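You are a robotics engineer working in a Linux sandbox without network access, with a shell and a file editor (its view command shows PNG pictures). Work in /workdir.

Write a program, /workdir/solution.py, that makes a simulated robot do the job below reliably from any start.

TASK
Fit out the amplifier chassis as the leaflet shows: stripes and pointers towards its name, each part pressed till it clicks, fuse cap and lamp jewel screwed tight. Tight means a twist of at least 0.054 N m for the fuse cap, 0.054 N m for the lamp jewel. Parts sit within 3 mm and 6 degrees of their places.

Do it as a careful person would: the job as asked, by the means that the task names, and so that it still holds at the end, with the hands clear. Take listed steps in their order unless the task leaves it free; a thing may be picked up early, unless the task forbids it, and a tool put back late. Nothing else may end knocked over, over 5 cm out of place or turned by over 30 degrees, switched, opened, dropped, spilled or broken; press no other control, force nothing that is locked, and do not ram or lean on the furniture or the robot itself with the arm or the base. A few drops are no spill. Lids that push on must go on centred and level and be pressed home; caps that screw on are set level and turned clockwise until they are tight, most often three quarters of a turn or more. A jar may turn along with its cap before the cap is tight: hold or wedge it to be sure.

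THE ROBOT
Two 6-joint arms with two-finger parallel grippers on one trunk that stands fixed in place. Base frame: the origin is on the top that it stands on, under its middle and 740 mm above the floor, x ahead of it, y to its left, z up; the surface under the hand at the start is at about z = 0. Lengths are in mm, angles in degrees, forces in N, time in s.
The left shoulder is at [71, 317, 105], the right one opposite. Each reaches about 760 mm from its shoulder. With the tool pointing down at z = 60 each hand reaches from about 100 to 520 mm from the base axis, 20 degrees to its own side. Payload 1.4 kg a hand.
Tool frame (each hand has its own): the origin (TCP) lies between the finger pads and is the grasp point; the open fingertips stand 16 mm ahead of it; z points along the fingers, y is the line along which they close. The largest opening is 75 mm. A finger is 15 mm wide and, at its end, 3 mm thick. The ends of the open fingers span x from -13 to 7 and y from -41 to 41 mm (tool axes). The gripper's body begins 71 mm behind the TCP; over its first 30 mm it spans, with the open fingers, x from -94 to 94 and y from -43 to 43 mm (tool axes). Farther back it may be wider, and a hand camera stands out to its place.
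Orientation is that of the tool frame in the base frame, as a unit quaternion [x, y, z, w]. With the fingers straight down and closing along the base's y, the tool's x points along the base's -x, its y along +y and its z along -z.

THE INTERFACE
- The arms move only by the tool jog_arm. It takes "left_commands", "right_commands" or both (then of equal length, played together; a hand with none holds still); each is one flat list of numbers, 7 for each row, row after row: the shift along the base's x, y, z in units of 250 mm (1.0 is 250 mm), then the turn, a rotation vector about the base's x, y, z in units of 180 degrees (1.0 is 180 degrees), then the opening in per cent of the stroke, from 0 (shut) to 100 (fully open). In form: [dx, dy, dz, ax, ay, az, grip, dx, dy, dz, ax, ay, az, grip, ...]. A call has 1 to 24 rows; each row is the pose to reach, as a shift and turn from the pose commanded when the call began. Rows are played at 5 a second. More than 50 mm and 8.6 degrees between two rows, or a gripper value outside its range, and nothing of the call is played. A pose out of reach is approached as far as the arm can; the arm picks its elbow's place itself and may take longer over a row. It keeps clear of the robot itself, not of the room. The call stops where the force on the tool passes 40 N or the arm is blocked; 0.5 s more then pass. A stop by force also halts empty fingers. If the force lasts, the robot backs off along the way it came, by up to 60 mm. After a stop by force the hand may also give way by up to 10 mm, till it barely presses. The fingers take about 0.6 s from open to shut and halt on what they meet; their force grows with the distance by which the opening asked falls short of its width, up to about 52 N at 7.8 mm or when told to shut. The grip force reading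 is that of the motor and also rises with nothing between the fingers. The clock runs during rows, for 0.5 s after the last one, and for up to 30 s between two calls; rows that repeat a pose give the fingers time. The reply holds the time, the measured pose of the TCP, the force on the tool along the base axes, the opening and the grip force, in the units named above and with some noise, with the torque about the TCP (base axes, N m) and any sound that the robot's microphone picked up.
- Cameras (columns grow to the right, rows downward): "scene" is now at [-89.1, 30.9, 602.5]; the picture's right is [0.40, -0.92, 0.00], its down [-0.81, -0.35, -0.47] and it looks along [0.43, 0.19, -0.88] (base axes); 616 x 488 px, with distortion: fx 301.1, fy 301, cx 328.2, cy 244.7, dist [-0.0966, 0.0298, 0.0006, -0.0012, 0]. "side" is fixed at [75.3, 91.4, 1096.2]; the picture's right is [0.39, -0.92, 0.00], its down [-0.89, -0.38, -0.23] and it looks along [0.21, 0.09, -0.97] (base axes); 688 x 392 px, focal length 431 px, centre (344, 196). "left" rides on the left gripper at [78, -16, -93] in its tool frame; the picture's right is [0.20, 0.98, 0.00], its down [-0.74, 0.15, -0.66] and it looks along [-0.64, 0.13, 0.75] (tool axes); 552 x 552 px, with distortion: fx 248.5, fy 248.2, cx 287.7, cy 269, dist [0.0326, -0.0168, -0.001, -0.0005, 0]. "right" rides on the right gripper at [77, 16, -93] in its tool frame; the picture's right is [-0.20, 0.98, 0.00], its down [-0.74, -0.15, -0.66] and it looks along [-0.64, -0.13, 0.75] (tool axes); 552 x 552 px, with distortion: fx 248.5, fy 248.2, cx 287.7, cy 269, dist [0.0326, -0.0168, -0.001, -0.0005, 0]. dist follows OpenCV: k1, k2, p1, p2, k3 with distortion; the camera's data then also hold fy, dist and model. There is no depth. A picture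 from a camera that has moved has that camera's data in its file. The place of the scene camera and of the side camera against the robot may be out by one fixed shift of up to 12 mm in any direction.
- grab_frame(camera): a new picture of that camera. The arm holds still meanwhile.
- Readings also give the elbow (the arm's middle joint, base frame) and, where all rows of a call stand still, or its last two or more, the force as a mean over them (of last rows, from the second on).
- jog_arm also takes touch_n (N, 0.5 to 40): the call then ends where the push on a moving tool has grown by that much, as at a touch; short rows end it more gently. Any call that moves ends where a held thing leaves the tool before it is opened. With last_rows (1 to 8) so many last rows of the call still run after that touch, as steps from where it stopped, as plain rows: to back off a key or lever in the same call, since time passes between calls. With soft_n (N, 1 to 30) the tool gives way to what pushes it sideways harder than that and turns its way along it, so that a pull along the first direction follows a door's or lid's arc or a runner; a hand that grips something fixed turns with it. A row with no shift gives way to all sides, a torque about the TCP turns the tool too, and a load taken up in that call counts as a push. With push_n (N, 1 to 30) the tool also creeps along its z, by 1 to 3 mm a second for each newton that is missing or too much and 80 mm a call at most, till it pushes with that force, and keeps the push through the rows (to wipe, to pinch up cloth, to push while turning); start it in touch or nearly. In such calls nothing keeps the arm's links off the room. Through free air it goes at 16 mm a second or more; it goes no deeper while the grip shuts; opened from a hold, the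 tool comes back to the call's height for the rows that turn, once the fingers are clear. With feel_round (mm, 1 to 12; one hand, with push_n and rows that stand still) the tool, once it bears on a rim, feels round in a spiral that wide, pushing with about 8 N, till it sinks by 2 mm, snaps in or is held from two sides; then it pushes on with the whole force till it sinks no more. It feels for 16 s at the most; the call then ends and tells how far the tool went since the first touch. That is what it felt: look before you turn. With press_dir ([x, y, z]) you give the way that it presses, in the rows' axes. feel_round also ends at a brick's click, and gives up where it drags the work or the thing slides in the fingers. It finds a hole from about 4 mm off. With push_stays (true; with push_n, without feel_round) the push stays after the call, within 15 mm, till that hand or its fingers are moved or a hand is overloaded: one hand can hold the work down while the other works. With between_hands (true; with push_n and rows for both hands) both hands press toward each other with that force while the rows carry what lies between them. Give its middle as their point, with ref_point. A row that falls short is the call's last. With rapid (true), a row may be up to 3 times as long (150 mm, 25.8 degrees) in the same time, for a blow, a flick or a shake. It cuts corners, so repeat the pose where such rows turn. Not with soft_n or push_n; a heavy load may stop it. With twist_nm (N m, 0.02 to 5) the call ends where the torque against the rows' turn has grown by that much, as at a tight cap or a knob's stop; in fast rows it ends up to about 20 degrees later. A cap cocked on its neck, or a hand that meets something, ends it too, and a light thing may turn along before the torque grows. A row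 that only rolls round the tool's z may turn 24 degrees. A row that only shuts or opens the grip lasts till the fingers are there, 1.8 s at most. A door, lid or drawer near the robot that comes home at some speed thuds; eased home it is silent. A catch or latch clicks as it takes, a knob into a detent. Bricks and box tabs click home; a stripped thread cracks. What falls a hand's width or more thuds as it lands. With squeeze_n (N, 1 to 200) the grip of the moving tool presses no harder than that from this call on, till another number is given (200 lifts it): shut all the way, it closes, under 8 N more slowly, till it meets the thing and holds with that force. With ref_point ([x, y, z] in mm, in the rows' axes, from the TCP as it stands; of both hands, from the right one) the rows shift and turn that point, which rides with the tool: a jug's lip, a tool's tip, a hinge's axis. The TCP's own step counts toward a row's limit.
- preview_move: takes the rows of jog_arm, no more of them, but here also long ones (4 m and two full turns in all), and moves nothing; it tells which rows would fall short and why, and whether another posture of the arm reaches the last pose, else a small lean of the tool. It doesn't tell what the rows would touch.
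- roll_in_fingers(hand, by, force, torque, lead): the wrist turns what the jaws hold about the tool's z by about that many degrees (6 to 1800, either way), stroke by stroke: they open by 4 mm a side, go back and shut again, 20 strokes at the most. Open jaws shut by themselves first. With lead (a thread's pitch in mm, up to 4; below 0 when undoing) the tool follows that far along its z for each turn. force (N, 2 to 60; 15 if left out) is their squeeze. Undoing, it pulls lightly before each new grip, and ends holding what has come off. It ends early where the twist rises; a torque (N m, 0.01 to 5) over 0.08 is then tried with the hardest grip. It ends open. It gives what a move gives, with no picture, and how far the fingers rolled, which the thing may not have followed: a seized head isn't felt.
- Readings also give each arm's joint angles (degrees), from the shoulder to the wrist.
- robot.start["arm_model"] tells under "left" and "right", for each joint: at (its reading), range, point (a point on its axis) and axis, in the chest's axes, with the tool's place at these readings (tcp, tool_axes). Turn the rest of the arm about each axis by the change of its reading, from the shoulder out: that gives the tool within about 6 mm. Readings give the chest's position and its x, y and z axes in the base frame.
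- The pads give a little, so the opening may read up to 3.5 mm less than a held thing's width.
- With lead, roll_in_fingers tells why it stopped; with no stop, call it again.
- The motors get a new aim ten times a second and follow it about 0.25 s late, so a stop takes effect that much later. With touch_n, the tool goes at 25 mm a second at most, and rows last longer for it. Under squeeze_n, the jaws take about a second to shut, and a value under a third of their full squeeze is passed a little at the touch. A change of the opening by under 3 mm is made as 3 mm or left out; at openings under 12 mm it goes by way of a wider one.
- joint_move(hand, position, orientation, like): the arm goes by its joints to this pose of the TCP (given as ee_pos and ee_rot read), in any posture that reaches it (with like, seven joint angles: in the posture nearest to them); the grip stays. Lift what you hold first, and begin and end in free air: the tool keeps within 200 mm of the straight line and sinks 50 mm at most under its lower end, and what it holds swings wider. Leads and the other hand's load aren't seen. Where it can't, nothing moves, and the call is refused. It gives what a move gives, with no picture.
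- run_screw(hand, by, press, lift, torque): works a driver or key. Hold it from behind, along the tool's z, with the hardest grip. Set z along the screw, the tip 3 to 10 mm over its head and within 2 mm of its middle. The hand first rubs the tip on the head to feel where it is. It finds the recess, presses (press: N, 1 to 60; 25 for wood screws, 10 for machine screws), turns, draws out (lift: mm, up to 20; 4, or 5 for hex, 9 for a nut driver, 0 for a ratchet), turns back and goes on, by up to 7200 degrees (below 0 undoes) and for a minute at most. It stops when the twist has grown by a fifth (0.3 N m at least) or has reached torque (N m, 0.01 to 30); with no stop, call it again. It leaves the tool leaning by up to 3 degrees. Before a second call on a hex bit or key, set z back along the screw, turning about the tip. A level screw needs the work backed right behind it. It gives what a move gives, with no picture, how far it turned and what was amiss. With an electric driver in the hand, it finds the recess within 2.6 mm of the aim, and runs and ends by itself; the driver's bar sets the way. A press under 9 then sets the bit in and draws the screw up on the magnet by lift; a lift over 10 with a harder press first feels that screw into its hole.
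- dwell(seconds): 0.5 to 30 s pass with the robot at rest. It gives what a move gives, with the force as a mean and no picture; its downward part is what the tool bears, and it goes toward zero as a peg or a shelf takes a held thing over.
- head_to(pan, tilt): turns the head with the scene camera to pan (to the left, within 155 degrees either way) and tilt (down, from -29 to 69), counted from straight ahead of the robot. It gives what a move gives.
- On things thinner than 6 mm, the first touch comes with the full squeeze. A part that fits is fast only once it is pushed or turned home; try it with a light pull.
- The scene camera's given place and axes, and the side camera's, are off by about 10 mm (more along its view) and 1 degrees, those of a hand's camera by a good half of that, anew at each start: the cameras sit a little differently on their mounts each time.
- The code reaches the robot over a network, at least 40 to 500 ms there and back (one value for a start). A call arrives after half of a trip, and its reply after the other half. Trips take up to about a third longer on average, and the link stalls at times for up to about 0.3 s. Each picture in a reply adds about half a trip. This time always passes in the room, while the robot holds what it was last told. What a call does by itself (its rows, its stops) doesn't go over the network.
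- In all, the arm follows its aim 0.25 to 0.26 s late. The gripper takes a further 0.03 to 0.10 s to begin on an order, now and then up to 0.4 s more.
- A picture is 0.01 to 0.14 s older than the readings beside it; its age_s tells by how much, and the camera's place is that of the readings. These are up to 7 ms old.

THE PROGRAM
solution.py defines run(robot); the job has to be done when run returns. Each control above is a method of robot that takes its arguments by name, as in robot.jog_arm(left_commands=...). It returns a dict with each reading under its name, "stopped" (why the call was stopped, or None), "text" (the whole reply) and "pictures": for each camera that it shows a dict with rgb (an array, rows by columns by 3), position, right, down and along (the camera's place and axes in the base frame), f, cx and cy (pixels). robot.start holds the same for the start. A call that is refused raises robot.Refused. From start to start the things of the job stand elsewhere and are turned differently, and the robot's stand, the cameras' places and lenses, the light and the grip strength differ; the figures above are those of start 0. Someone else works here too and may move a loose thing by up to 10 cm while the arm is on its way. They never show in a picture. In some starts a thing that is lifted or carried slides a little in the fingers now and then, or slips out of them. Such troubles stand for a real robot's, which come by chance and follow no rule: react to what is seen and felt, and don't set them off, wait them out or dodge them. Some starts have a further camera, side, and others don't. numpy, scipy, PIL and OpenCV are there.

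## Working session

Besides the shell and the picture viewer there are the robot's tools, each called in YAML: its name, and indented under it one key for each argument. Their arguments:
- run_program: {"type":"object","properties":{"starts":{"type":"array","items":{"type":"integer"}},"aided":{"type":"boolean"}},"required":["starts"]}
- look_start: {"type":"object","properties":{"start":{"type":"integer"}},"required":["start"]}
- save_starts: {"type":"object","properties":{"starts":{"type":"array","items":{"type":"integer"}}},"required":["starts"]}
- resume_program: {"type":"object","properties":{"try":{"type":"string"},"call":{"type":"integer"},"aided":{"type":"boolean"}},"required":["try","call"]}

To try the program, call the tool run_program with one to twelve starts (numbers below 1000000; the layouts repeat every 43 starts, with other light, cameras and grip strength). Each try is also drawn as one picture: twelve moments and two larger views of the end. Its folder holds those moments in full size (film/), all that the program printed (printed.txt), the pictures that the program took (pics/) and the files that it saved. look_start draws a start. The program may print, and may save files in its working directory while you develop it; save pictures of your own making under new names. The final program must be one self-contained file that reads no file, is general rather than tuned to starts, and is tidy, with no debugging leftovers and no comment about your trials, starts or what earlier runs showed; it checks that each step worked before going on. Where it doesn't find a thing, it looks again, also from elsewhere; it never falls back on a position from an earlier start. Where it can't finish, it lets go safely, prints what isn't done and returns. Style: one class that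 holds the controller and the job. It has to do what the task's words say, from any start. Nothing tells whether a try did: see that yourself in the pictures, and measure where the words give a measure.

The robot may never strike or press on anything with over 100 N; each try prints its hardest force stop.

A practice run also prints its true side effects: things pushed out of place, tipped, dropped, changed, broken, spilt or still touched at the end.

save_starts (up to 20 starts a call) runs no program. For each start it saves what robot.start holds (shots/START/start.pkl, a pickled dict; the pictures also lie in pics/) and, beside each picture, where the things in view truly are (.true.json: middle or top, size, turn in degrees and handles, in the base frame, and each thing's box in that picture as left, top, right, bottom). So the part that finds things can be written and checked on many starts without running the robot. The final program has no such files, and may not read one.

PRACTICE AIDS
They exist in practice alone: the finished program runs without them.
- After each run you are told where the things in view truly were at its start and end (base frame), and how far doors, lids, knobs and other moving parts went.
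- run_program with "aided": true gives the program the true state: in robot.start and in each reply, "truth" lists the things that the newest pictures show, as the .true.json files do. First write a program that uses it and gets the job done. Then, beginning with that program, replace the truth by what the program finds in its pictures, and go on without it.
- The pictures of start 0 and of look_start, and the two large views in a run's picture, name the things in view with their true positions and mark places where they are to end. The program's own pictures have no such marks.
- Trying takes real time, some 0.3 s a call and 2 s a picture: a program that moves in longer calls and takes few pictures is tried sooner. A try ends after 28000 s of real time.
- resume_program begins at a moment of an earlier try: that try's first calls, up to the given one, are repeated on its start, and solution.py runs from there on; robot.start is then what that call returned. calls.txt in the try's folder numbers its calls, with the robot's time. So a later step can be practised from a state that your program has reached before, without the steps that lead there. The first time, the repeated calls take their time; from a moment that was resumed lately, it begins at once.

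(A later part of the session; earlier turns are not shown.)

```bash
cd /workdir; cat src/h_move.py src/i_hand.py
```

```text
    # ------------------------------------------------------------ choosing a move

    def where(self, spot):
        """Pose of a part that is at home in a spot."""
        return self.place(spot.landmark) @ spot.local

    def fixture_pose(self, spot):
        return self.place(spot.landmark) @ spot.fixture.local

    def grasp_costs(self, hand, kind, grasps, pose, layers, rise, push=0.0):
        """What each grasp of a part at this pose costs; infinite if it can't be made.

        The hand comes and goes along its fingers, the part goes straight up or down by the rise."""
        tools = pose @ grasps.tool
        costs = np.full(tools.shape[:2], np.inf)
        near = (tools[..., 2, 2] < 0.2) & (carry(tools, kind.hand[::7])[..., 2].min(-1) > 0)
        near[near] = self.joint_room(hand, self.joints_for(hand, tools[near])) > 1.5
        tools, style = tools[near], np.nonzero(near)[0]
        stations = np.stack([*(tools @ shift(0, 0, -share * grasps.retreat[style]) for share in (0, 0.5, 1)),
                             shift(0, 0, rise / 2) @ tools, shift(0, 0, rise) @ tools], 1)
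        joints = self.joints_for(hand, stations)
        room, strain = self.joint_room(hand, joints).min(1), 0
        if push:
            pushing = joints[:, 0] + (push + 6) * GIVE * self.levers(hand, joints[:, 0], inverse(grasps.tool[near])[:, :3, 3])
            camera = carry(self.links(hand, pushing)[-1], box_points(*HAND_BOXES[2], 35)) - self.base[hand]
            room, strain = np.minimum(room, self.joint_room(hand, pushing)), self.strain(hand, joints[:, 0], pushing)
            room[(np.linalg.norm(camera[..., :2], axis=-1).min(1) < 62) | (strain > 1.05)] = -1
        margin = np.where(room > 1.5, MARGINS[-1], -99.0)
        for k, points in enumerate([kind.hand, *[gripper_points(kind.opening)] * 2, kind.hand, kind.hand]):
            margin[margin >= 0] = np.minimum(margin[margin >= 0], clearance(layers, stations[margin >= 0, k], points))
        cost = 10 / (1 + margin.clip(0) / 1.5) + 4 / (1 + room.clip(0) / 4) + grasps.cost[style] + 5 * strain ** 3
        costs[near] = np.where(margin >= 0, cost + self.doubt * self.rng.uniform(size=len(cost)), np.inf)
        return costs

    def has_room(self, kind, spot, layers):
        """Whether a part fits into a spot and can be lowered into it."""
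        pose = self.where(spot)
        body = carry(pose, kind.hull)
        body = body[(kind.hull[:, 2] > spot.sunk + 4) & (body[:, 2] > self.ground(pose[None, :3, 3])[0] + 6)]
        return not len(body) or clearance(layers, np.eye(4), body) >= 2

    def free_spots(self, part, layers, poses):
        """Some bare places, well apart, where a part could rest in one of these poses."""
        spots, lying = [], len(poses) > 1
        grid = carry(self.chassis, level_grid((-30, 30, 0), 160, 480, 10).reshape(-1, 3))
        grid[:, 2] = self.ground(grid)
        bare = layers[-1][map_cells(grid)] < grid[:, 2] + MARGINS[-1] + 1
        for step in MARGINS[-1] * turn("z", np.arange(0, 360, 45))[:, :3, 0]:
            bare &= self.ground(grid + step) == grid[:, 2]
        grid = grid[bare]
        near = part.pose[:3, 3] if lying else (part.pose[:3, 3] + self.chassis[:3, 3]) / 2
        for _ in range(7 if lying else 14):
            if not len(grid):
                break
            point = grid[np.linalg.norm(grid - near, axis=1).argmin()]
            grid = grid[np.linalg.norm(grid - point, axis=1) > 65]
            spots += [make_spot("chassis", inverse(self.chassis) @ shift(*point) @ pose) for pose in poses]
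        return spots

    def stands(self, part, seat, layers):
        """The spots in which a part can stand for a while."""
        kind = part.kind
        if kind.holder is None:
            spots = self.free_spots(part, layers, [np.eye(4)])
        else:
            spots = [holder for holder in self.holders if suits(holder, part)]
            if seat and seat.final and kind.socket == "octal":
                spots.append(make_spot("chassis", seat.local @ shift(0, 0, kind.rest), kind.stem - kind.rest, seat.fixture))
        return [spot for spot in spots if self.has_room(kind, spot, layers)]

    def berths(self, part, layers, pose):
        """The spots in which a part can be laid down in a pose, whichever way it then points."""
        spots = self.free_spots(part, layers, turn("z", np.arange(0, 360, 30)) @ pose)
        return [spot for spot in spots if self.has_room(part.kind, spot, layers)]

    def plan_move(self, part, seat):
        """The first of the moves that take a part to a seat best, directly or by way of other spots, or None."""
        kind, count = part.kind, len(AZIMUTHS)
        ways = kind.grasps if is_upright(part.pose) else kind.side_grasps
        layers = {hand: self.obstacles(hand, [part]) for hand in HANDS}

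        def costs(pose, sunk, push=0.0):
            return np.array([self.grasp_costs(hand, kind, ways, pose, layers[hand], sunk + RISE, push) for hand in HANDS])

        def stop(spot, grasps, onward):
            return SimpleNamespace(spot=spot, grasps=grasps, onward=onward)

        here = costs(part.pose, part.sunk)
        onward = np.where((AZIMUTHS == 0) | (kind.stripe is None or not seat.final), 0.0, np.inf)
        stops = [stop(seat, costs(self.where(seat), seat.sunk, kind.push * seat.final), onward)]
        if kind.socket and not self.has_room(kind, seat, layers["left"]) or not np.isfinite(here).any():
            return None
        best = None
        for detours in range(4):
            if detours:
                spots = self.stands(part, seat, layers["left"])
                if detours > 1 and not is_upright(part.pose):
                    spots = self.berths(part, layers["left"], kind.lying)
                for spot, later in product(spots, [list(stops)]):
                    grasps, onward = costs(self.where(spot), spot.sunk), np.full(count, np.inf)
                    for after in later if np.isfinite(grasps).any() else ():
                        moves = turn_costs(grasps, after.grasps).min((0, 1, 2))
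                        onward = np.minimum(onward, turn_costs(moves, after.onward).min(0) + DETOUR)
                    stops.append(stop(spot, grasps, onward))
            for option in stops:
                if option.spot.final and kind.stripe and not part.turn_known:
                    continue
                onward = option.onward
                if kind.stripe and not part.turn_known:
                    onward = onward.min() + is_upright(part.pose) * 10 * (1 - np.cos(np.radians(AZIMUTHS)))
                totals = turn_costs(here, option.grasps) + onward + 1e-3 * np.abs(wrapped(AZIMUTHS))
                if totals.min() < (best.cost if best else np.inf):
                    hand, style, azimuth, swing = np.unravel_index(totals.argmin(), totals.shape)
                    best = SimpleNamespace(
                        cost=totals.min(), part=part, hand=list(HANDS)[hand], grasp=ways.tool[style, azimuth],
                        retreat=ways.retreat[style], spot=option.spot, yaw=AZIMUTHS[swing])
            if best and best.cost < 14 + 30 * detours:
                break
        return best

    def choose_move(self, seats):
        """The best next move towards filling one of these seats, or None."""
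        moves, wanted = [], []
        for part in sorted(self.loose_parts(), key=lambda part: not is_upright(part.pose)):
            seat = next((seat for seat in seats if seat.kind is part.kind), None)
            if seat and (is_upright(part.pose) or not moves):
                wanted.append(part)
                moves += filter(None, [self.plan_move(part, seat)])
        move = min(moves, key=lambda move: move.cost, default=None)
        if move is None or move.cost > AWKWARD:
            return self.make_room(move.part if move else wanted[0], move is None) or move
        return move

    def make_room(self, blocked, desperate):
        """A move that takes a neighbour out of the way of a part, or None."""
        def effort(without):
            return min(self.grasp_costs(hand, blocked.kind, blocked.kind.side_grasps, blocked.pose,
                                        self.obstacles(hand, without), RISE).min() for hand in HANDS)

        gap = lambda point: np.linalg.norm((point - middle(blocked))[:2])
        neighbours = [part for part in self.loose_parts() if part is not blocked and gap(middle(part)) < 140]
        efforts, now = [effort([blocked, part]) for part in neighbours], effort([blocked])
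        for k in np.lexsort(([gap(middle(part)) for part in neighbours], efforts)):
            if desperate or efforts[k] < now - 3:
                part = neighbours[k]
                spots = self.stands(part, None, self.obstacles("left", [part]))
                moves = [self.plan_move(part, spot) for spot in spots if gap(self.where(spot)[:3, 3]) > 140]
                if any(moves):
                    return min(filter(None, moves), key=lambda move: move.cost)

    # ------------------------------------------------------------ handling a part

    def holds(self, hand):
        return self.reply[hand + "_opening"] > max(self.held[hand].kind.width - 7, 2.5)

    def pick(self, move):
        """Takes a part and lifts it clear of its holder."""
        hand, part, kind = move.hand, move.part, move.part.kind
        tool, planned = part.pose @ move.grasp, part.pose
        self.set_opening(hand, kind.opening)
        self.travel(hand, self.joints_for(hand, tool @ shift(0, 0, -move.retreat)))
        for attempt in range(5):
            self.settle(hand)
            view = self.steady_view(hand)
            if not self.measure(part, [view]):
                self.lose(part)
                self.glide(hand, tool @ shift(0, 0, -move.retreat))
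                raise Setback(f"a {kind.name} is not where it was")
            turned = heading((inverse(planned) @ part.pose)[:3, 0])
            if attempt == 0 and (abs(turned) > 20 or np.linalg.norm((part.pose - planned)[:3, 3]) > 6):
                raise Setback(f"a {kind.name} stands otherwise than it seemed")
            tool = part.pose @ turn("z", -turned) @ move.grasp
            if attempt and (np.abs((inverse(view.tool) @ tool)[:3, 3]) < np.multiply((1.2, 1.5, 1.2), attempt)).all():
                break
            self.glide(hand, tool @ inverse(view.wobble))
        self.set_opening(hand, 0, squeeze_n=kind.squeeze)
        self.held[hand] = part
        if not self.holds(hand) or self.reply[hand + "_opening"] > 2 * kind.radius + 2:
            self.let_go(hand, move.retreat)
            raise Setback(f"the {hand} hand did not get hold of a {kind.name}")
        part.in_hand = inverse(view.tool) @ part.pose
        part.in_hand = shift(0, -part.in_hand[1, 3], 0) @ part.in_hand
        if not move.spot.final or kind.stripe is None:
            move.yaw += turned
        rise, part.sunk, part.spot, part.slid = part.sunk + RISE, 0, None, False
        self.glide(hand, shift(0, 0, rise) @ tool @ inverse(view.wobble), 6)
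        self.back_out(hand)

    def let_go(self, hand, retreat):
        """Opens the fingers and draws them back."""
        part, self.held[hand] = self.held[hand], None
        self.set_opening(hand, part.kind.opening)
        self.glide(hand, self.true_tool(hand, self.aimed_joints(hand)) @ shift(0, 0, -retreat))

    def measure_held(self, hand, view, striped):
        """Measures how a part sits in the fingers: as it was gripped, unless it has clearly slid or tipped."""
        part = self.held[hand]
        gripped = view.tool @ part.in_hand
        local = inverse(part.in_hand)
        frame = gripped @ shift(0, 0, local[2, 3]) @ turn("z", heading(local[:3, 1]) - 90)
        within = inverse(frame) @ gripped
        self.prepare([view], part)
        spread = np.array((3, 1e-3, 4, 1e-3, 10, 1e-3))
        moved = frame @ to_pose(search(lambda steps: self.paint_scores(part.kind, frame @ to_pose(steps) @ within, [view])
                                       - 0.01 * ((steps / spread) ** 2).sum(1), spread, 4, 600))
        firm = self.fit_part(part, gripped, [view], (0.3, 0.3, 0.3, 0.2, 0.3, 0), frame, reaches=(3, 2))[1]
        slid, support = max((self.fit_part(part, start @ within, [view], (3, 0, 4, 0, 6, 0), start, reaches=(12, 5, 2))
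                             for start in (frame, moved)), key=lambda fit: fit[1])
        ends = [(0, 0, part.kind.stem * bool(part.kind.holder)), (0, 0, part.kind.height)]
        apart = np.linalg.norm(project(view, carry(slid, ends)) - project(view, carry(gripped, ends)), axis=1).max()
        part.pose = gripped
        if support > firm + 0.1 and apart > 5:
            part.pose, part.slid = slid, True
        self.dbg = firm, support, apart, gripped, slid
        if striped:
            self.find_stripe(part, [view])
        part.in_hand = inverse(view.tool) @ part.pose
        if striped and not part.turn_known:
            raise Setback(f"the stripe of a {part.kind.name} does not show")

    def sight_goal(self, hand, spot, yaw):
        """Looks at the held part and its spot; returns the tool's pose at which it is at home there."""
        part = self.held[hand]
        self.settle(hand)
        view = self.steady_view(hand)
        if not self.holds(hand):
            raise Setback(f"a {part.kind.name} has slipped out of the fingers")
        self.measure_held(hand, view, spot.final and part.kind.stripe is not None)
        goal = self.where(spot) @ turn("z", yaw)
        if spot.fixture and (spot.landmark != "chassis" or view.marks < 4):
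            expected = self.fixture_pose(spot)
            seen, support = self.fit_part(spot.fixture, expected, [view], (1.5, 1.5, 0.3, 0, 0, 0), reaches=(6, 2.5))
            if support > 0.45:
                goal = seen @ inverse(expected) @ goal
        return goal @ inverse(part.in_hand) @ inverse(view.wobble)

    def lower(self, hand, tool, top, bottom):
        """Lowers the held part with a slight wobble; returns how far above its goal it stays."""
        count = 4 * int(min(top - bottom, 40) / 4)
        heights = [*np.linspace(top, bottom, count + 2), bottom, bottom]
        wobble = np.outer([1, 1, -1, -1] * (count // 4) + [0.5, -0.5, 0, 0], DITHER)
        self.play(hand, self.joints_for(hand, shift(0, 0, heights) @ tool) + wobble)
        return self.foot_gap(hand, tool)[2]

    def foot_gap(self, hand, tool):
        """How far the held part's foot is from where it would be with the tool at a pose."""
        return ((self.tool(hand) - tool) @ self.held[hand].in_hand)[:3, 3]

    def press(self, hand, tool):
        """Presses the held part straight down, harder and harder, till it clicks."""
        part, joints = self.held[hand], self.joints_for(hand, tool)
        lead = GIVE * self.levers(hand, joints, part.in_hand[:3, 3])
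        forces = np.arange(part.kind.push + 13)
        forces = forces[self.strain(hand, joints, joints + np.outer(forces, lead)) < 1.05]
        forces = np.linspace(0, forces[-1], int(forces[-1] / 6.4) + 2)
        try:
            for before, force in zip(forces, forces[1:]):
                if self.clicks or np.linalg.norm(self.foot_gap(hand, tool)[:2]) > 4 + 0.3 * before:
                    break
                self.play(hand, joints + np.outer([*np.linspace(before, force, 7)[1:], force], lead))
        finally:
            self.follow(hand, [joints], 8)
        return self.clicks > 0

    def put(self, hand, spot, yaw, retreat):
        """Puts the held part into a spot, presses it home if that is its seat, and lets go."""
        part = self.held[hand]
        kind, rest = part.kind, part.kind.rest if spot.final else 0
        above = lambda height: shift(0, 0, spot.sunk + height) @ tool
        tool = self.where(spot) @ turn("z", yaw) @ inverse(part.in_hand)
        self.travel(hand, self.joints_for(hand, above(RISE)))
        tool = self.sight_goal(hand, spot, yaw)
        for offset in PECKS:
            if part.slid and clearance(self.obstacles(hand), tool, gripper_points(self.reply[hand + "_opening"])) < -1.5:
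                raise Setback(f"a {kind.name} sits too badly in the fingers")
            self.glide(hand, above(4), 6)
            tool = shift(*turn("z", heading(tool[:3, 1]) - 90)[:3, :2] @ offset) @ self.sight_goal(hand, spot, yaw)
            self.glide(hand, above(3), 6)
            self.clicks = 0
            height = self.lower(hand, tool, spot.sunk + 3, rest - (5 if spot.sunk else 2))
            if not spot.sunk or height < rest + min(4, (spot.sunk - rest) / 2):
                if not spot.final or not kind.push or self.press(hand, tool):
                    break
            self.glide(hand, above(6), 6)
        else:
            part.turn_known = False
            raise Setback(f"a {kind.name} does not go into its place")
        part.pose = self.where(spot) @ turn("z", yaw)
        if spot.final and not kind.screwed:
            spot.done = True
        else:
            self.glide(hand, shift(0, 0, height - 1) @ tool)
        self.note_support(part)
        self.let_go(hand, retreat)

    def set_aside(self, hand):
        """Stands or lays the held part wherever the hand can put it down as it holds it."""
        part, layers = self.held[hand], self.obstacles(hand)
        part.pose = self.tool(hand) @ part.in_hand
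        grasps = SimpleNamespace(tool=turn("z", AZIMUTHS)[None] @ inverse(part.in_hand), cost=np.zeros(1), retreat=np.full(1, 35))
        as_held = part.pose - shift(*part.pose[:2, 3], carry(part.pose, part.kind.cloud)[:, 2].min()) + np.eye(4)
        for pose in (None, part.kind.lying, as_held):
            spots = self.stands(part, None, layers) if pose is None else self.berths(part, layers, pose)
            costs = np.array([self.grasp_costs(hand, part.kind, grasps, self.where(spot), layers, spot.sunk + RISE)[0] for spot in spots])
            if np.isfinite(costs).any():
                best, azimuth = np.unravel_index((costs + self.rng.uniform(0, 3, costs.shape)).argmin(), costs.shape)
                self.put(hand, spots[best], AZIMUTHS[azimuth], grasps.retreat[0])
                return self.check(part, hand)
        raise Setback(f"there is no place to put a {part.kind.name} down")

    def screw(self, part):
        """Turns a cap that rests on its thread clockwise, stroke by stroke, till two strokes meet a clear twist."""
        kind, seat = part.kind, part.spot
        style = np.flatnonzero(kind.grasps.tilt == 0)[0]
        options = []
        for hand in HANDS:
            costs = self.grasp_costs(hand, kind, kind.grasps, self.where(seat), self.obstacles(hand, [part]), RISE)[style]
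            for steps, first in product(range(4, 13), range(len(costs))):
                options.append((np.roll(costs, -first)[:steps + 1].max() - 0.6 * steps, hand, AZIMUTHS[first], 10 * steps))
        cost, hand, end, stroke = min(options)
        if not np.isfinite(cost):
            raise Setback(f"no hand has room to turn the {kind.name}")
        retreat = kind.grasps.retreat[style]

        def tool(angle, height):
            return shift(0, 0, height) @ self.where(seat) @ turn("z", end + angle) @ kind.grasps.tool[style, 0]

        self.set_opening(hand, kind.opening)
        self.travel(hand, self.joints_for(hand, tool(stroke, kind.rest + retreat)))
        self.settle(hand)
        view = self.steady_view(hand)
        if not self.measure(part, [view]):
            self.lose(part)
            raise Setback(f"the {kind.name} is not on its thread")
        joints = lambda angles, height: self.joints_for(hand, tool(angles, height) @ inverse(view.wobble))
        self.glide(hand, tool(stroke, kind.rest) @ inverse(view.wobble))
        twists, marks = [], np.linspace(stroke, 0, int(stroke / 25) + 2)
        while not seat.done and len(twists) * stroke < MOST_TURNS * 360:
            height = kind.rest * max(1 - len(twists) * stroke / 720, 0) + 1
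            self.follow(hand, joints(marks[::-1] if twists else marks[:1], height))
            self.settle(hand, 1.2)
            self.set_opening(hand, 0, squeeze_n=kind.squeeze)
            moments = []
            for start, stop in zip(marks, marks[1:]):
                self.follow(hand, joints(np.linspace(start, stop, 3)[1:], height - 7))
                moments.append(self.reply[hand + "_moment"][2])
            self.follow(hand, joints(marks[-1:], height))
            self.set_opening(hand, kind.opening)
            twists.append(np.array(moments))
            twist = np.array(twists[-2:]) - np.median(twists[:2])
            seat.done = len(twists) > 2 and min(*twist.max(1), np.median(twist[-1])) > TIGHT
        self.glide(hand, tool(0, retreat))
        if not seat.done:
            raise Setback(f"the {kind.name} does not come tight")
```

```bash
cd /workdir; cat src/j_job.py src/z_run.py; cat devjob.py; cat full.sh res.sh lg.sh sm.sh; cat solution.py
```

```text
    # ------------------------------------------------------------ the job

    def lay_out(self):
        """Lists the parts, their holders and their seats, the seats in the leaflet's order."""
        shapes = {name: make_shape(((0, 0), (radius, 0), (radius, height), (0, height)), (height,))
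                  for name, (radius, height) in FIXTURES.items()}

        def fixture(name, x, y, z):
            return name and SimpleNamespace(name=name, kind=shapes[name], local=shift(x, y, z), sunk=0)

        for kind in self.kinds.values():
            for x, y, z in kind.seats:
                self.seats.append(make_spot("chassis", shift(x, y, z), kind.stem, fixture(kind.socket, x, y, 0), kind))
            for tray, x, y, z in kind.slots:
                holder = fixture(kind.holder, x, y, TRAY_FLOOR)
                slot = make_spot(tray, shift(x, y, z), TRAY_FLOOR + holder.kind.height + 1 - z if holder else 0, holder)
                self.holders += [slot] if holder else []
                self.parts.append(SimpleNamespace(kind=kind, slot=slot, pose=None, turn_known=False, inspected=False))

    def spot_chassis(self):
        """The chassis' rough pose from the scene camera; the head looks round if it doesn't show at once."""
        score, chassis = self.find_chassis(self.grab("scene"))
        for pan, tilt in product((20, 45, -10, 70, -40), (60, 50)):
            if score < 0.37:
                self.take_reply(self.robot.head_to(pan=pan, tilt=tilt))
                score, chassis = max((score, chassis), self.find_chassis(self.grab("scene")), key=lambda found: found[0])
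        return chassis

    def survey(self):
        """Finds the chassis, calibrates both arms on it and finds the parts that are in their places on the trays."""
        self.forget()
        chassis = self.spot_chassis()
        self.set_landmark("chassis", chassis)
        for hand, side in HANDS.items():
            self.set_landmark(hand, chassis @ shift(0, -side * TRAY_OFFSET, -CHASSIS_TOP))
        self.lay_out()
        self.unseen = [carry(chassis, box_points(*box, top, top, 1.3)) for *box, top in UNSEEN]
        for hand in HANDS:
            self.hand_view(hand)
            self.rise(hand, 45)
        views = []
        for hand, point, distance in SURVEY:
            for _ in range(3):
                try:
                    views.append(self.look_at(hand, carry(self.chassis, [point])[0], distance, views[-3:]))
                    break
                except Setback as setback:
                    print(setback)
        self.anchor_again(views)
        if any(sum(view.marks for view in views if view.hand == hand) < 8 for hand in HANDS):
            raise Setback("the hands' cameras do not find the chassis")
        self.unseen = []
        near = lambda part: [view for view in views if view.hand == part.slot.landmark][-5:]
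        for part in self.parts:
            part.pose = self.where(part.slot)
            self.note_support(part)
        for part in self.parts:
            if not self.measure(part, near(part)):
                self.lose(part)
        self.surveyed = True
        for part in self.parts:
            if part.pose is None:
                self.locate(part, near(part))

    def steps(self):
        """The seats by the leaflet's steps; within a step their order is free."""
        return [[seat for seat in self.seats if seat.kind.name in names] for names in LEAFLET]

    def loose_parts(self):
        return [part for part in self.parts if not (part.pose is not None and part.spot and part.spot.done)]

    def advance(self, seats):
        """Makes one move towards filling one of these seats."""
        self.recover()
        for part in self.loose_parts():
            if part.pose is None:
                self.locate(part)
        for part in self.loose_parts():
            if any(part.kind is seat.kind for seat in seats) and is_upright(part.pose):
                if part.spot and part.spot.final and part.kind.screwed:
                    return self.screw(part)
                if part.kind.stripe and not part.inspected:
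                    part.inspected = True
                    self.inspect(part)
        move = self.choose_move(seats)
        if move is None:
            raise Setback(f"no hand can bring a {seats[0].kind.name} to its place")
        self.pick(move)
        self.put(move.hand, move.spot, move.yaw, move.retreat)
        self.check(move.part, move.hand)

    def check(self, part, hand):
        """Looks whether a part that was just let go has stayed, unless a click has told so."""
        if not (part.spot and part.spot.done and part.kind.push):
            self.take_reply(self.robot.dwell(seconds=0.5))
            if not self.measure(part, [self.steady_view(hand)]) and not (part.spot and part.spot.done):
                self.lose(part)
                raise Setback(f"a {part.kind.name} did not stay where it was put")

    def recover(self):
        """After a setback: draws the hands clear, and puts down what they still hold."""
        for hand in HANDS:
            part = self.held[hand]
            if part is not None and not self.holds(hand):
                self.held[hand], part.pose = None, self.tool(hand) @ part.in_hand
                self.lose(part)
            self.back_out(hand)
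            if self.held[hand] is not None:
                self.set_aside(hand)

    def persist(self, action, finished, tries):
        """Repeats an action till it has done its work; setbacks make the plans vary."""
        for _ in range(tries):
            if finished():
                break
            try:
                action()
                self.doubt /= 2
            except Setback as setback:
                print(setback)
                self.doubt = min(self.doubt + 1.5, 8)
        return finished()

    def withdraw(self):
        self.recover()
        for hand in HANDS:
            self.travel(hand, PARKED)

    def fit_out(self):
        for step in self.steps():
            open_seats = lambda: [seat for seat in step if not seat.done]
            if not self.persist(lambda: self.advance(open_seats()), lambda: not open_seats(), MOST_MOVES * len(step)):
                break
        self.persist(self.withdraw, lambda: all(map(self.is_parked, HANDS)) and not any(self.held.values()), 6)

    def work(self):
        if self.persist(self.survey, lambda: self.surveyed, 3):
            self.fit_out()
        missing = [seat.kind.name for seat in self.seats if not seat.done]
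        print("not fitted: " + ", ".join(missing) if missing else "the chassis is fitted out")


def run(robot):
    AmplifierFitter(robot).work()
"""development subclass: logs, compares with the truth, writes checkpoints"""
import sys; sys.path.insert(0,'/workdir')
from core import *
import core,pickle,time,traceback,os,glob
np.set_printoptions(precision=1,suppress=True,linewidth=200)
HT=dict(zip(KINDS,(74,88,98,58,64,32,20,25,20)))
class Proxy:
    def __init__(s,robot,n=0): s.r=robot;s.n=n;s.start=robot.start;s.Refused=robot.Refused
    def __getattr__(s,k):
        f=getattr(s.r,k)
        def call(**a):
            s.n+=1
            return f(**a)
        return call
def f1(a): return '['+' '.join(f'{x:.1f}' for x in np.ravel(a))+']'
class Dev(AmplifierFitter):
    SKIP=('robot','reply','log','file','t0','truth','stop_after')
    def __init__(s,robot,n=0):
        s.setup();super().__init__(Proxy(robot,n))
    def setup(s):
        s.log=[];s.t0=time.process_time();s.truth=None;s.file=open('log.txt','w',buffering=1);s.stop_after=None
    def say(s,*a): print(f'{s.robot.n:4d} {s.reply["time_s"]:5.0f}s',*a,file=s.file)
    def grab(s,camera):
        r=s.robot.grab_frame(camera=camera);v=s.make_view(r['pictures'][camera]);v.truth=s.truth=r.get('truth');v.camera=camera;v.call=s.robot.n
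        return v
    def locate(s,part,views=()):
        s.say('LOCATE',part.kind.name,f1(carry(inverse(s.chassis),[part.last])));super().locate(part,views)
    def best_match(s,part,*a):
        r=super().best_match(part,*a);s.say('  match',s.describe(part,r) if r is not None else None);return r
    def steady_view(s,h):
        v=super().steady_view(h);s.keep(v);return v
    def keep(s,v):
        w={k:x for k,x in vars(v).items() if k not in('gradients','grey','rgb','free','tints','open')}
        w['places']=list(s.places);w['parts']=[(p.kind.name,p.pose,getattr(p,'sunk',0)) for p in s.parts];s.log.append(w)
    def W(s):
        c=s.chassis[:3,3];return s.chassis@shift(-(290 if c[0]<315 else 340),-round(c[1]/50)*50,-50)
    def true_of(s,part,pose=None):
        pose=part.pose if pose is None else pose
        ts=[t for t in s.truth or () if t['name']==part.kind.name]
        if not ts or pose is None: return None
        c=carry(pose,[(0,0,HT[part.kind.name]/2)])[0]
        t=min(ts,key=lambda t:np.linalg.norm(carry(s.W(),[t['centre']])[0]-c))
        return t,c-carry(s.W(),[t['centre']])[0]
    def describe(s,part,pose=None):
        pose=part.pose if pose is None else pose
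        if pose is None: return 'nowhere'
        L=inverse(s.chassis)@pose;tilt=np.degrees(np.arccos(min(1,L[2,2])))
        out=f'{part.kind.name} at {f1(L[:3,3])} yaw {heading(L[:3,0]):.1f} tilt {tilt:.1f}'
        t=s.true_of(part,pose)
        if t: out+=(f' head {heading(L[:3,2]):.0f}' if tilt>20 else '')+f' | err {f1(t[1])} true yaw {wrapped(t[0]["yaw"]+90):.0f} tilt {t[0]["tilt"]} foot {t[0]["foot_top_z"][0]-50:.0f}'
        return out
    def play(s,h,joints,**o):
        try: super().play(h,joints,**o)
        finally:
            if getattr(s,'gaps',None) is not None: s.gaps.append((s.read[h]-s.aim[h])[:3,3])
            for l in s.reply['text'].split('\n'):
                if 'heard' in l or 'slid' in l or 'left the' in l: s.say('   !',l[:150])
    def settle(s,hand,*a):
        s.gaps=[]
        try: super().settle(hand,*a)
        finally:
            if len(s.gaps)>2: s.say('  settle',*map(f1,s.gaps),'q',f1(s.joints(hand)))
            s.gaps=None
    def judge(s,part,pose,views):
        r=super().judge(part,pose,views);s.last_sure='%.2f %.2f'%r[1:];return r
    def measure(s,part,views):
        ok=super().measure(part,views);s.say('  measure',ok,s.last_sure,s.describe(part),'known' if part.turn_known else '','marks',views[-1].marks,'wob',f1(to_step(views[-1].wobble)));return ok
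    def measure_held(s,hand,view,striped):
        p=s.held[hand];g=p.in_hand
        try: super().measure_held(hand,view,striped)
        finally: s.say('  held',s.describe(p),'sup %.2f %.2f apart %.1f'%s.dbg[:3],'SLID '+f1(to_step(inverse(g)@p.in_hand)) if np.abs((g-p.in_hand)[:3,3]).max()>0.1 else '','marks',view.marks,'wob',f1(to_step(view.wobble)))
    def plan_move(s,part,seat):
        t=time.process_time();m=super().plan_move(part,seat)
        if m:
            g=m.grasp;s.say(' plan',part.kind.name,f1((inverse(s.chassis)@part.pose)[:3,3]),f'{m.hand} cost {m.cost:.1f} tilt {np.degrees(np.arccos(-g[2,2])):.0f} az {heading(g[:3,1])-90:.0f} h {g[2,3]:.0f} yaw {m.yaw}','final' if m.spot.final else 'via '+f1((inverse(s.chassis)@s.where(m.spot))[:3,3]),f'{time.process_time()-t:.1f}s')
        else: s.say(' plan',part.kind.name,'NONE',f'{time.process_time()-t:.1f}s')
        return m
    def pick(s,m):
        s.say('PICK',m.hand,s.describe(m.part));super().pick(m);s.say('  opening',s.reply[m.hand+'_opening'])
    def put(s,hand,spot,yaw,retreat):
        s.say('PUT',f1((inverse(s.chassis)@s.where(spot))[:3,3]),f'yaw {yaw:.0f}');super().put(hand,spot,yaw,retreat)
    def lower(s,hand,tool,top,bottom):
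        r=super().lower(hand,tool,top,bottom);s.say('  lower',f1(s.foot_gap(hand,tool)),'F',f1(s.reply[hand+'_contact_force']));return r
    def foot_gap(s,hand,tool):
        r=super().foot_gap(hand,tool)
        if sys._getframe(1).f_code.co_name=='press': s.say('    gap',f1(r),'F',f1(s.reply[hand+'_contact_force']))
        return r
    def press(s,hand,tool):
        r=super().press(hand,tool);s.say('  press',r,f1(s.foot_gap(hand,tool)));return r
    def set_opening(s,h,o,**k):
        if o>0 and sys._getframe(1).f_code.co_name=='screw': s.say('   stroke',f1(np.array(sys._getframe(1).f_locals.get('moments',[]))*100),'z',f1((inverse(s.chassis)@s.tool(h))[:3,3]),'open',s.reply[h+'_opening'])
        return super().set_opening(h,o,**k)
    def advance(s,seats):
        seat=seats[0]
        pickle.dump({k:x for k,x in vars(s).items() if k not in s.SKIP},open(f'ck{s.robot.n}.pkl','wb'))
        s.say('=== seat',next(k for k,x in enumerate(s.seats) if x is seat),seat.kind.name,f'cpu {time.process_time()-s.t0:.0f}')
        if s.stop_after is not None and s.seats[s.stop_after].done: raise SystemExit
        try: super().advance(seats)
        except Setback as e:
            s.say('SETBACK',e);s.count=getattr(s,'count',0)+1
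            if s.count>getattr(s,'most',8): raise SystemExit
            raise
    def go(s,what):
        try: what()
        except SystemExit: s.say('exit')
        except Exception: s.say(traceback.format_exc());print(traceback.format_exc()[-600:])
        finally:
            s.say('done',sum(x.done for x in s.seats),f'cpu {time.process_time()-s.t0:.0f}');print('done',sum(x.done for x in s.seats))
            pickle.dump(s.log,open('views.pkl','wb'))
def rundir(run,start=None): return sorted(glob.glob(f'/workdir/runs/{run:03d}_start{"*" if start is None else start}'))[0]
def restored(run,call,robot=None,start=None):
    A=Dev.__new__(Dev);A.setup();vars(A).update(pickle.load(open(f'{rundir(run,start)}/ck{call}.pkl','rb')))
    for n,k in A.kinds.items(): vars(k).update(vars(make_kind(n,KINDS[n])))
    A.doubt=getattr(A,'doubt',0)
    for p in A.parts: p.inspected=getattr(p,'inspected',False)
    for h in A.holders+A.seats:
        if h.fixture: h.fixture.sunk=0
    if robot: A.robot=Proxy(robot,call);A.reply=robot.start
    else: A.robot=SimpleNamespace(n=call);A.reply={'time_s':0};A.file=sys.stdout
    return A
#!/bin/bash
cat > /workdir/solution.py <<F
import sys; sys.path.insert(0,'/workdir')
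from devjob import *
def run(robot):
    A=Dev(robot)
    ${1:-pass}
    A.go(A.work)
F
#!/bin/bash
# res.sh run call [start] [python statements]
cat > /workdir/solution.py <<F
import sys; sys.path.insert(0,'/workdir')
from devjob import *
def run(robot):
    A=restored($((10#$1)),$2,robot,${3:-None});A.count=0
    ${4:-pass}
    A.go(A.fit_out)
F
#!/bin/bash
d=$(ls -d /workdir/runs/* | grep "runs/${1:-}" | tail -1); sed 's/ wob .*//; s/preamp valve/pre/; s/valve shield/shield/; s/control knob/knob/; s/filter capacitor/cap/; s/rectifier valve/rect/; s/power valve/power/; s/glass fuse/fuse/; s/lamp jewel/jewel/; s/measure/m/; s/  */ /g; s/ tilt 0.[01] / /;s/true yaw/T/; s/-0\.0/0/g; s/\.0\b//g' $d/log.txt | cut -c1-${W:-200}
#!/bin/bash
# one line a start: setbacks and other notable events
for d in /workdir/runs/${1}_start${2:-*}; do b=$(basename $d); echo "== $b $(tail -1 $d/log.txt)"; ./lg.sh $b$ 2>/dev/null | grep -E "SETB|SLID|Traceback|Error|left the|thud|press False" | awk '{$2="";print}' | sed 's/SETBACK //; s/held \(.*\) at .*SLID/\1 SLID/; s/ marks.*//; s/press False.*/pF/' | cut -c1-${W:-70} | tr '\n' ';' | cut -c1-${T:-900}; echo; done
import sys; sys.path.insert(0,'/workdir')
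from devjob import *
def run(robot):
    A=Dev(robot)
    A.most=12
    A.go(A.work)
```

```bash
cd /workdir; ./sm.sh 030; ls runs/030_start1; cat runs/030_start1/printed.txt | tail; tail -5 runs/030_start1/calls.txt; ./lg.sh '030_start1$' | tail -8
```

```text
== 030_start1   52   113s   match rectifier valve at [6.5 423.5 -30.0] yaw 1.5 tilt 85.6 head 1 | err [-1.7 0.8 0.8] true yaw -22 tilt 86 foot -52

== 030_start10  838  1914s done 6 cpu 92
257  a power does not go into its place;309  a power does not go into its place;315  power SLID [-5.6 0 -4.4 0 5.5 0];518  pre SLID [0 8.6 5.7 8.1 0 0];526  pre SLID [0 -3.2 5.2 5.3 0 0];566  the left hand is caught on something;572  the left hand is caught on something;625  a pre does not go into its place;673  pre SLID [0 -5.9 -8.1 -11.9 0 0];706  a pre is not where it was;754  a pre is not where it was;794  a pre is not where it was;838  no hand can bring a pre to its place;838  no hand can bring a pre to its place;838  no hand can bring a pre to its place;838  no hand can bring a pre to its place;838  no hand can bring a pre to its place;

== 030_start11  306   780s done 1 cpu 121
137  a cap did not stay where it was put;223  a cap is not where it was;306  no hand can bring a cap to its place;306  no hand can bring a cap to its place;306  no hand can bring a cap to its place;306  no hand can bring a cap to its place;306  no hand can bring a cap to its place;306  no hand can bring a cap to its place;306  no hand can bring a cap to its place;306  no hand can bring a cap to its place;306  no hand can bring a cap to its place;306  no hand can bring a cap to its place;306  no hand can bring a cap to its place;

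== 030_start14  933  2052s done 17 cpu 78
381  shield SLID [-2 0.7 -2.8 1.1 3.1 0];

== 030_start15  741  1818s done 4 cpu 317
200  a rect is not to be found;367  a rect did not stay where it was put;458  a rect is not to be found;550  a rect is not to be found;620  a rect is not to be found;697  a rect is not to be found;741  no hand can bring a rect to its place;741  no hand can bring a rect to its place;741  no hand can bring a rect to its place;741  no hand can bring a rect to its place;741  no hand can bring a rect to its place;741  no hand can bring a rect to its place;741  no hand can bring a rect to its place;

== 030_start16  920  2421s done 5 cpu 97
160  a power is not where it was;197  a power is not where it was;236  power SLID [15 0.2 2.4 0.2 -17.6 0];246  power SLID [-5.9 -0.1 2.3 0 3.9 0];287  a power does not go into its place;340  a power does not go into its place;393  a power does not go into its place;444  a power does not go into its place;496  a power does not go into its place;544  a power does not go into its place;584  power SLID [2.7 0 -11.9 0 0.2 0];628  a rect is not where it was;777  pre SLID [7.4 3.2 -4.3 1.4 -2.6 -9.1];780  the stripe of a pre does not show;809  pre SLID [7 3.4 0.7 2.9 -5.2 -6.7];818  pF;823  the stripe of a pre does not show;871  a pre does not go into its place;885  pre SLID [-0.1 2.6 3.9 12.6 0.6 0];920  a pre does not go into its place;

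== 030_start20 1105  2434s done 4 cpu 397
199  a power did not stay where it was put;239  the left hand is caught on something;251  the left hand is caught on something;372  a rect did not stay where it was put;408  rect SLID [3.9 0.7 9.2 1.6 -9.4 0];446  a rect did not stay where it was put;540  a rect is not to be found;584  a rect did not stay where it was put;671  a rect is not to be found;755  a rect is not to be found;858  a rect is not to be found;927  a rect is not to be found;1021  a rect is not to be found;1105  a rect is not to be found;

== 030_start32  940  2145s done 6 cpu 97
163  a cap does not go into its place;214  a cap does not go into its place;262  a cap does not go into its place;315  a cap does not go into its place;367  a cap does not go into its place;399  a cap is not where it was;452  a power is not where it was;475  a power stands otherwise than it seemed;509  a power stands otherwise than it seemed;528  power SLID [7.3 -2.3 -1.7 0 -0.3 -19];546  a rect is not where it was;629  a rect does not go into its place;663  rect SLID [-4.3 -0.7 -10.5 -0.7 3.9 0];670  a rect did not stay where it was put;709  rect SLID [4.7 -0.1 -3.5 0.1 3.2 0];757  rect SLID [-0.7 7 -2.4 2.9 0.3 0];782  rect SLID [5.1 0 -0.7 0 -3.6 -1.1];853  pre SLID [4.8 -1.8 -0.9 -2.9 -7.8 0.1];862  pF;873  pF;886  pF;899  pF;913  pF;926  pF;939  pF;940  a pre does not go into its place;

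== 030_start42  759  1991s done 11 cpu 106
132  a cap is not where it was;671  a fuse is not where it was;757  no hand can bring a fuse to its place;757  no hand can bring a fuse to its place;757  no hand can bring a fuse to its place;757  no hand can bring a fuse to its place;757  no hand can bring a fuse to its place;757  no hand can bring a fuse to its place;757  no hand can bring a fuse to its place;757  no hand can bring a fuse to its place;

== 030_start5   43    86s LOCATE filter capacitor [-0.0 390.4 -43.0]

== 030_start8  372   899s done 4 cpu 90
291  a power did not stay where it was put;372  no hand can bring a power to its place;372  no hand can bring a power to its place;372  no hand can bring a power to its place;372  no hand can bring a power to its place;372  no hand can bring a power to its place;372  no hand can bring a power to its place;372  no hand can bring a power to its place;372  no hand can bring a power to its place;372  no hand can bring a power to its place;372  no hand can bring a power to its place;372  no hand can bring a power to its place;372  no hand can bring a power to its place;

== 030_start9  928  2399s done 17 cpu 76
128  cap SLID [1.3 0.2 -1.7 0.2 -1.4 0];

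calls.txt
film
film.png
log.txt
pics
printed.txt
solution.py
48 105.2 s jog_arm
49 110.7 s jog_arm
50 111.9 s jog_arm
51 113.0 s dwell
52 113.0 s grab_frame
 43 84s m True 0.87 0.60 jewel at [-77 -390 -44.6] yaw -0.2 marks 0
 43 84s m True 0.93 0.67 fuse cap at [-77.3 -309.8 -44.4] yaw -0.2 | err [-0.3 0.2 0.1] T 0 tilt 0 foot -45 marks 0
 43 84s m True 0.92 0.61 knob at [0.3 -230.1 -44.4] yaw -5.8 | err [0.3 -0.1 0.6] T -5 tilt 0 foot -45 known marks 0
 43 84s m True 0.93 0.62 knob at [0.1 -310.2 -44.4] yaw -6.2 | err [0.1 -0.2 0.6] T -6 tilt 0 foot -45 known marks 0
 43 84s m True 0.85 0.64 knob at [-0.2 -390.1 -44.2] yaw -2 | err [-0.2 -0.2 0.8] T -1 tilt 0 foot -45 known marks 0
 43 84s LOCATE rect [76.8 390.1 -43]
 43 84s match rect at [6.6 422.1 -29.2] yaw 2.4 tilt 85.4 head 2 | err [-1.6 0.1 1.7] T -22 tilt 86 foot -52
 52 113s match rect at [6.5 423.5 -30] yaw 1.5 tilt 85.6 head 1 | err [-1.7 0.8 0.8] T -22 tilt 86 foot -52
```

```bash
cd /workdir; W=170 ./lg.sh '030_start10$' | awk '$1>=195 && $1<=345' | cut -c1-170
```

```text
 198 449s m True 0.55 0.48 power at [-56.1 354.8 -28.5] yaw 158.2 tilt 91 head -30 | err [-2 1.9 -0.3] T 162 tilt 92 foot -49 marks 0
 201 454s m True 0.52 0.32 power at [-56.2 355 -28.5] yaw 157.1 tilt 91.1 head -30 | err [-2.2 1.9 -0.3] T 162 tilt 92 foot -49 marks 0
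 203 458s opening 28.3
 203 458s PUT [-0.2 230.2 -43] yaw 0
 207 474s settle [-1 -0.5 -1.6] [-1.2 -0.5 -1.2] [0.5 -0.2 2] q [-63.1 -10.1 140 -5.3 33.4 -35.7]
 208 474s held power at [0.7 231.2 -17.3] yaw 0.1 tilt 0.3 | err [3.6 0.1 4.7] T 99 tilt 0 foot -23 sup 0.24 0.28 apart 3.5 marks 0
 211 479s held power at [-0.1 230.4 -27.3] yaw -0.1 | err [2.9 0.5 4.7] T 99 tilt 0 foot -33 sup 0.21 0.22 apart 4.5 marks 0
 213 486s lower [4.8 1.5 5.2] F [-1 -1.3 4.3]
 218 497s held power at [0.4 230.9 -27.1] yaw -0.1 tilt 0.2 | err [3.4 -0.2 4.9] T 99 tilt 1 foot -33 sup 0.21 0.23 apart 23.3 marks 0
 220 504s lower [3.6 1.8 4.2] F [-3.5 -3.4 4.7]
 225 518s settle [-0.2 0.7 1.1] [0.8 -1.9 -0.9] [-1.3 1.1 -0.9] q [-62.5 -8.2 140.9 -8.2 33.9 -35.1]
 226 518s held power at [3.4 231 -27.3] yaw 0.1 | err [4.4 0.1 4.7] T 99 tilt 1 foot -33 sup 0.15 0.20 apart 7.7 marks 0
 228 525s lower [4.6 3 5.5] F [-0.5 -1.1 2]
 233 536s held power at [-1.7 230.8 -26.4] yaw 0 | err [3.3 -0.2 5.6] T 99 tilt 1 foot -32 sup 0.21 0.29 apart 24.6 marks 0
 235 543s lower [3.8 0.3 4.3] F [-1.7 -2 3]
 240 553s held power at [1.3 233.4 -25.7] yaw 0.2 tilt 0.3 | err [3.3 0.2 5.3] T 99 tilt 1 foot -32 sup 0.23 0.21 apart 3.4 marks 0
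 242 560s lower [2 3.3 4.4] F [-0.1 -1 2.2]
 247 574s settle [-1.6 0.1 1.1] [-0.6 0.8 -1.2] [-0.3 0.4 -0.3] q [-62.8 -8.6 141.3 -8.1 33.5 -35.4]
 248 574s held power at [2.1 230.3 -27.1] yaw 0.1 tilt 0.2 | err [4 0.2 4.9] T 99 tilt 1 foot -33 sup 0.20 0.24 apart 10 marks 0
 250 582s lower [3.3 1.5 4.5] F [-1.6 -0.9 2.8]
 254 588s held power at [6.5 231.5 -26.7] yaw 0.1 tilt 0.3 | err [4.4 -0.5 5.3] T 99 tilt 1 foot -33 sup 0.19 0.21 apart 21.3 marks 0
 256 596s lower [5.1 2.8 5.2] F [0.1 -1.3 1.9]
 257 598s SETBACK a power does not go into its place
 257 598s === seat 3 power cpu 44
 258 599s PUT [-0.2 390.2 -43] yaw 0
 262 613s settle [0.8 -1.2 -0.5] [-0.4 -1 -0.7] [0.6 1.7 -0.3] q [-73.3 23.1 99.2 15.2 26.4 -50.4]
 263 613s held power at [0.4 392.8 -19.7] yaw 0.3 tilt 0.3 | err [4.4 -0.2 5.3] T 99 tilt 1 foot -26 sup 0.28 0.35 apart 5.3 marks 0
 267 625s settle [1.3 0 0] [-0.6 1.1 2.2] [-0.3 -0.1 0.9] q [-73.4 23.5 100.1 14.8 26.2 -51.1]
 268 625s held power at [-0.5 390.7 -26.1] yaw 0 | err [3.5 0.7 5.9] T 99 tilt 1 foot -32 sup 0.24 0.24 apart 3.6 marks 0
 270 633s lower [3.3 2 5.4] F [-0.1 0.9 1.4]
 274 640s held power at [0.1 390.7 -27.2] yaw 0 | err [4.1 -0.1 5.8] T 99 tilt 1 foot -33 sup 0.23 0.22 apart 3.2 marks 0
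 276 647s lower [3.1 2.1 5.3] F [0.3 1.1 2.3]
 280 654s held power at [1.7 390.6 -26.5] yaw 0.1 tilt 0.2 | err [4.8 -0.1 5.5] T 99 tilt 2 foot -33 sup 0.17 0.23 apart 5.2 marks 0
 282 661s lower [3.9 2.4 5.4] F [0.5 0.3 2.2]
 287 671s held power at [-1.6 390.9 -27.1] yaw 0.1 tilt 0.2 | err [3.4 0.8 4.9] T 99 tilt 1 foot -33 sup 0.25 0.24 apart 2.8 marks 0
 289 678s lower [3.7 0.9 5] F [-0.3 -1.3 2.4]
 294 689s held power at [-0.4 391.9 -27.3] yaw 0 tilt 0.2 | err [3.7 1.1 5.7] T 99 tilt 2 foot -33 sup 0.16 0.26 apart 4.2 marks 0
 296 696s lower [3.8 1.3 5] F [-0.3 -2.4 0.4]
 300 703s held power at [-0.5 388.6 -27.8] yaw -0.2 tilt 0.4 | err [3.6 -0.5 5.2] T 99 tilt 1 foot -34 sup 0.17 0.21 apart 4.5 marks 0
 302 710s lower [2 1.4 5.3] F [-1.6 -0.3 2.6]
 306 717s held power at [3 390.5 -28.3] yaw 0.1 | err [4.1 -0.4 5.7] T 99 tilt 1 foot -34 sup 0.18 0.28 apart 17.3 marks 0
 308 725s lower [3.3 1.6 5.3] F [-0.1 -0.6 1]
 309 727s SETBACK a power does not go into its place
 309 727s === seat 3 power cpu 45
 310 728s PUT [-0.2 390.2 -43] yaw 100
 314 744s settle [-0.9 -1.7 -2.2] [1.2 -0.5 -0.6] [-0.4 -0.1 0.4] q [-39.8 15.5 114.6 -10.1 145.2 29.1]
 315 744s held power at [-0.2 383.3 -23.3] yaw 100 tilt 5.4 | err [-0.7 1.4 1.5] T -161 tilt 0 foot -26 sup 0.15 0.29 apart 14.4 SLID [-5.6 0 -4.4 0 5.5 0] marks 0
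 318 749s held power at [-1.5 389.2 -27.3] yaw 99.9 tilt 0.3 | err [-0.3 1.1 1.7] T -161 tilt 5 foot -31 sup 0.22 0.28 apart 7.3 marks 0
 320 756s lower [-3.1 1.5 3] F [-0.6 -1.4 1.1]
 325 762s m True 0.72 0.35 power at [-1.6 390.7 -43] yaw 7 | err [1.5 -0.3 0] T -161 tilt 0 foot -43 marks 0
 329 771s m True 0.67 0.34 power at [-2 390.7 -43] yaw -77 | err [1.1 -0.3 0] T -161 tilt 0 foot -43 marks 0
 334 782s m True 0.69 0.32 power at [-1.8 390.7 -43.2] yaw -77 | err [1.3 -0.3 -0.2] T -161 tilt 0 foot -43 marks 0
 339 795s m True 0.74 0.36 power at [-1.8 390.4 -43] yaw -131 | err [1.2 -0.6 0] T -161 tilt 0 foot -43 marks 3
 344 807s m True 0.75 0.35 power at [-1.7 390.4 -43.1] yaw -163.3 | err [1.3 -0.5 -0.1] T -161 tilt 0 foot -43 known marks 0
 344 807s plan power [-1.7 390.4 -43.1] left cost 8 tilt 10 az -260 h 70 yaw 0 final 0.1s
 344 807s PICK left power at [-1.7 390.4 -43.1] yaw -163.3 | err [1.3 -0.5 -0.1] T -161 tilt 0 foot -43
```

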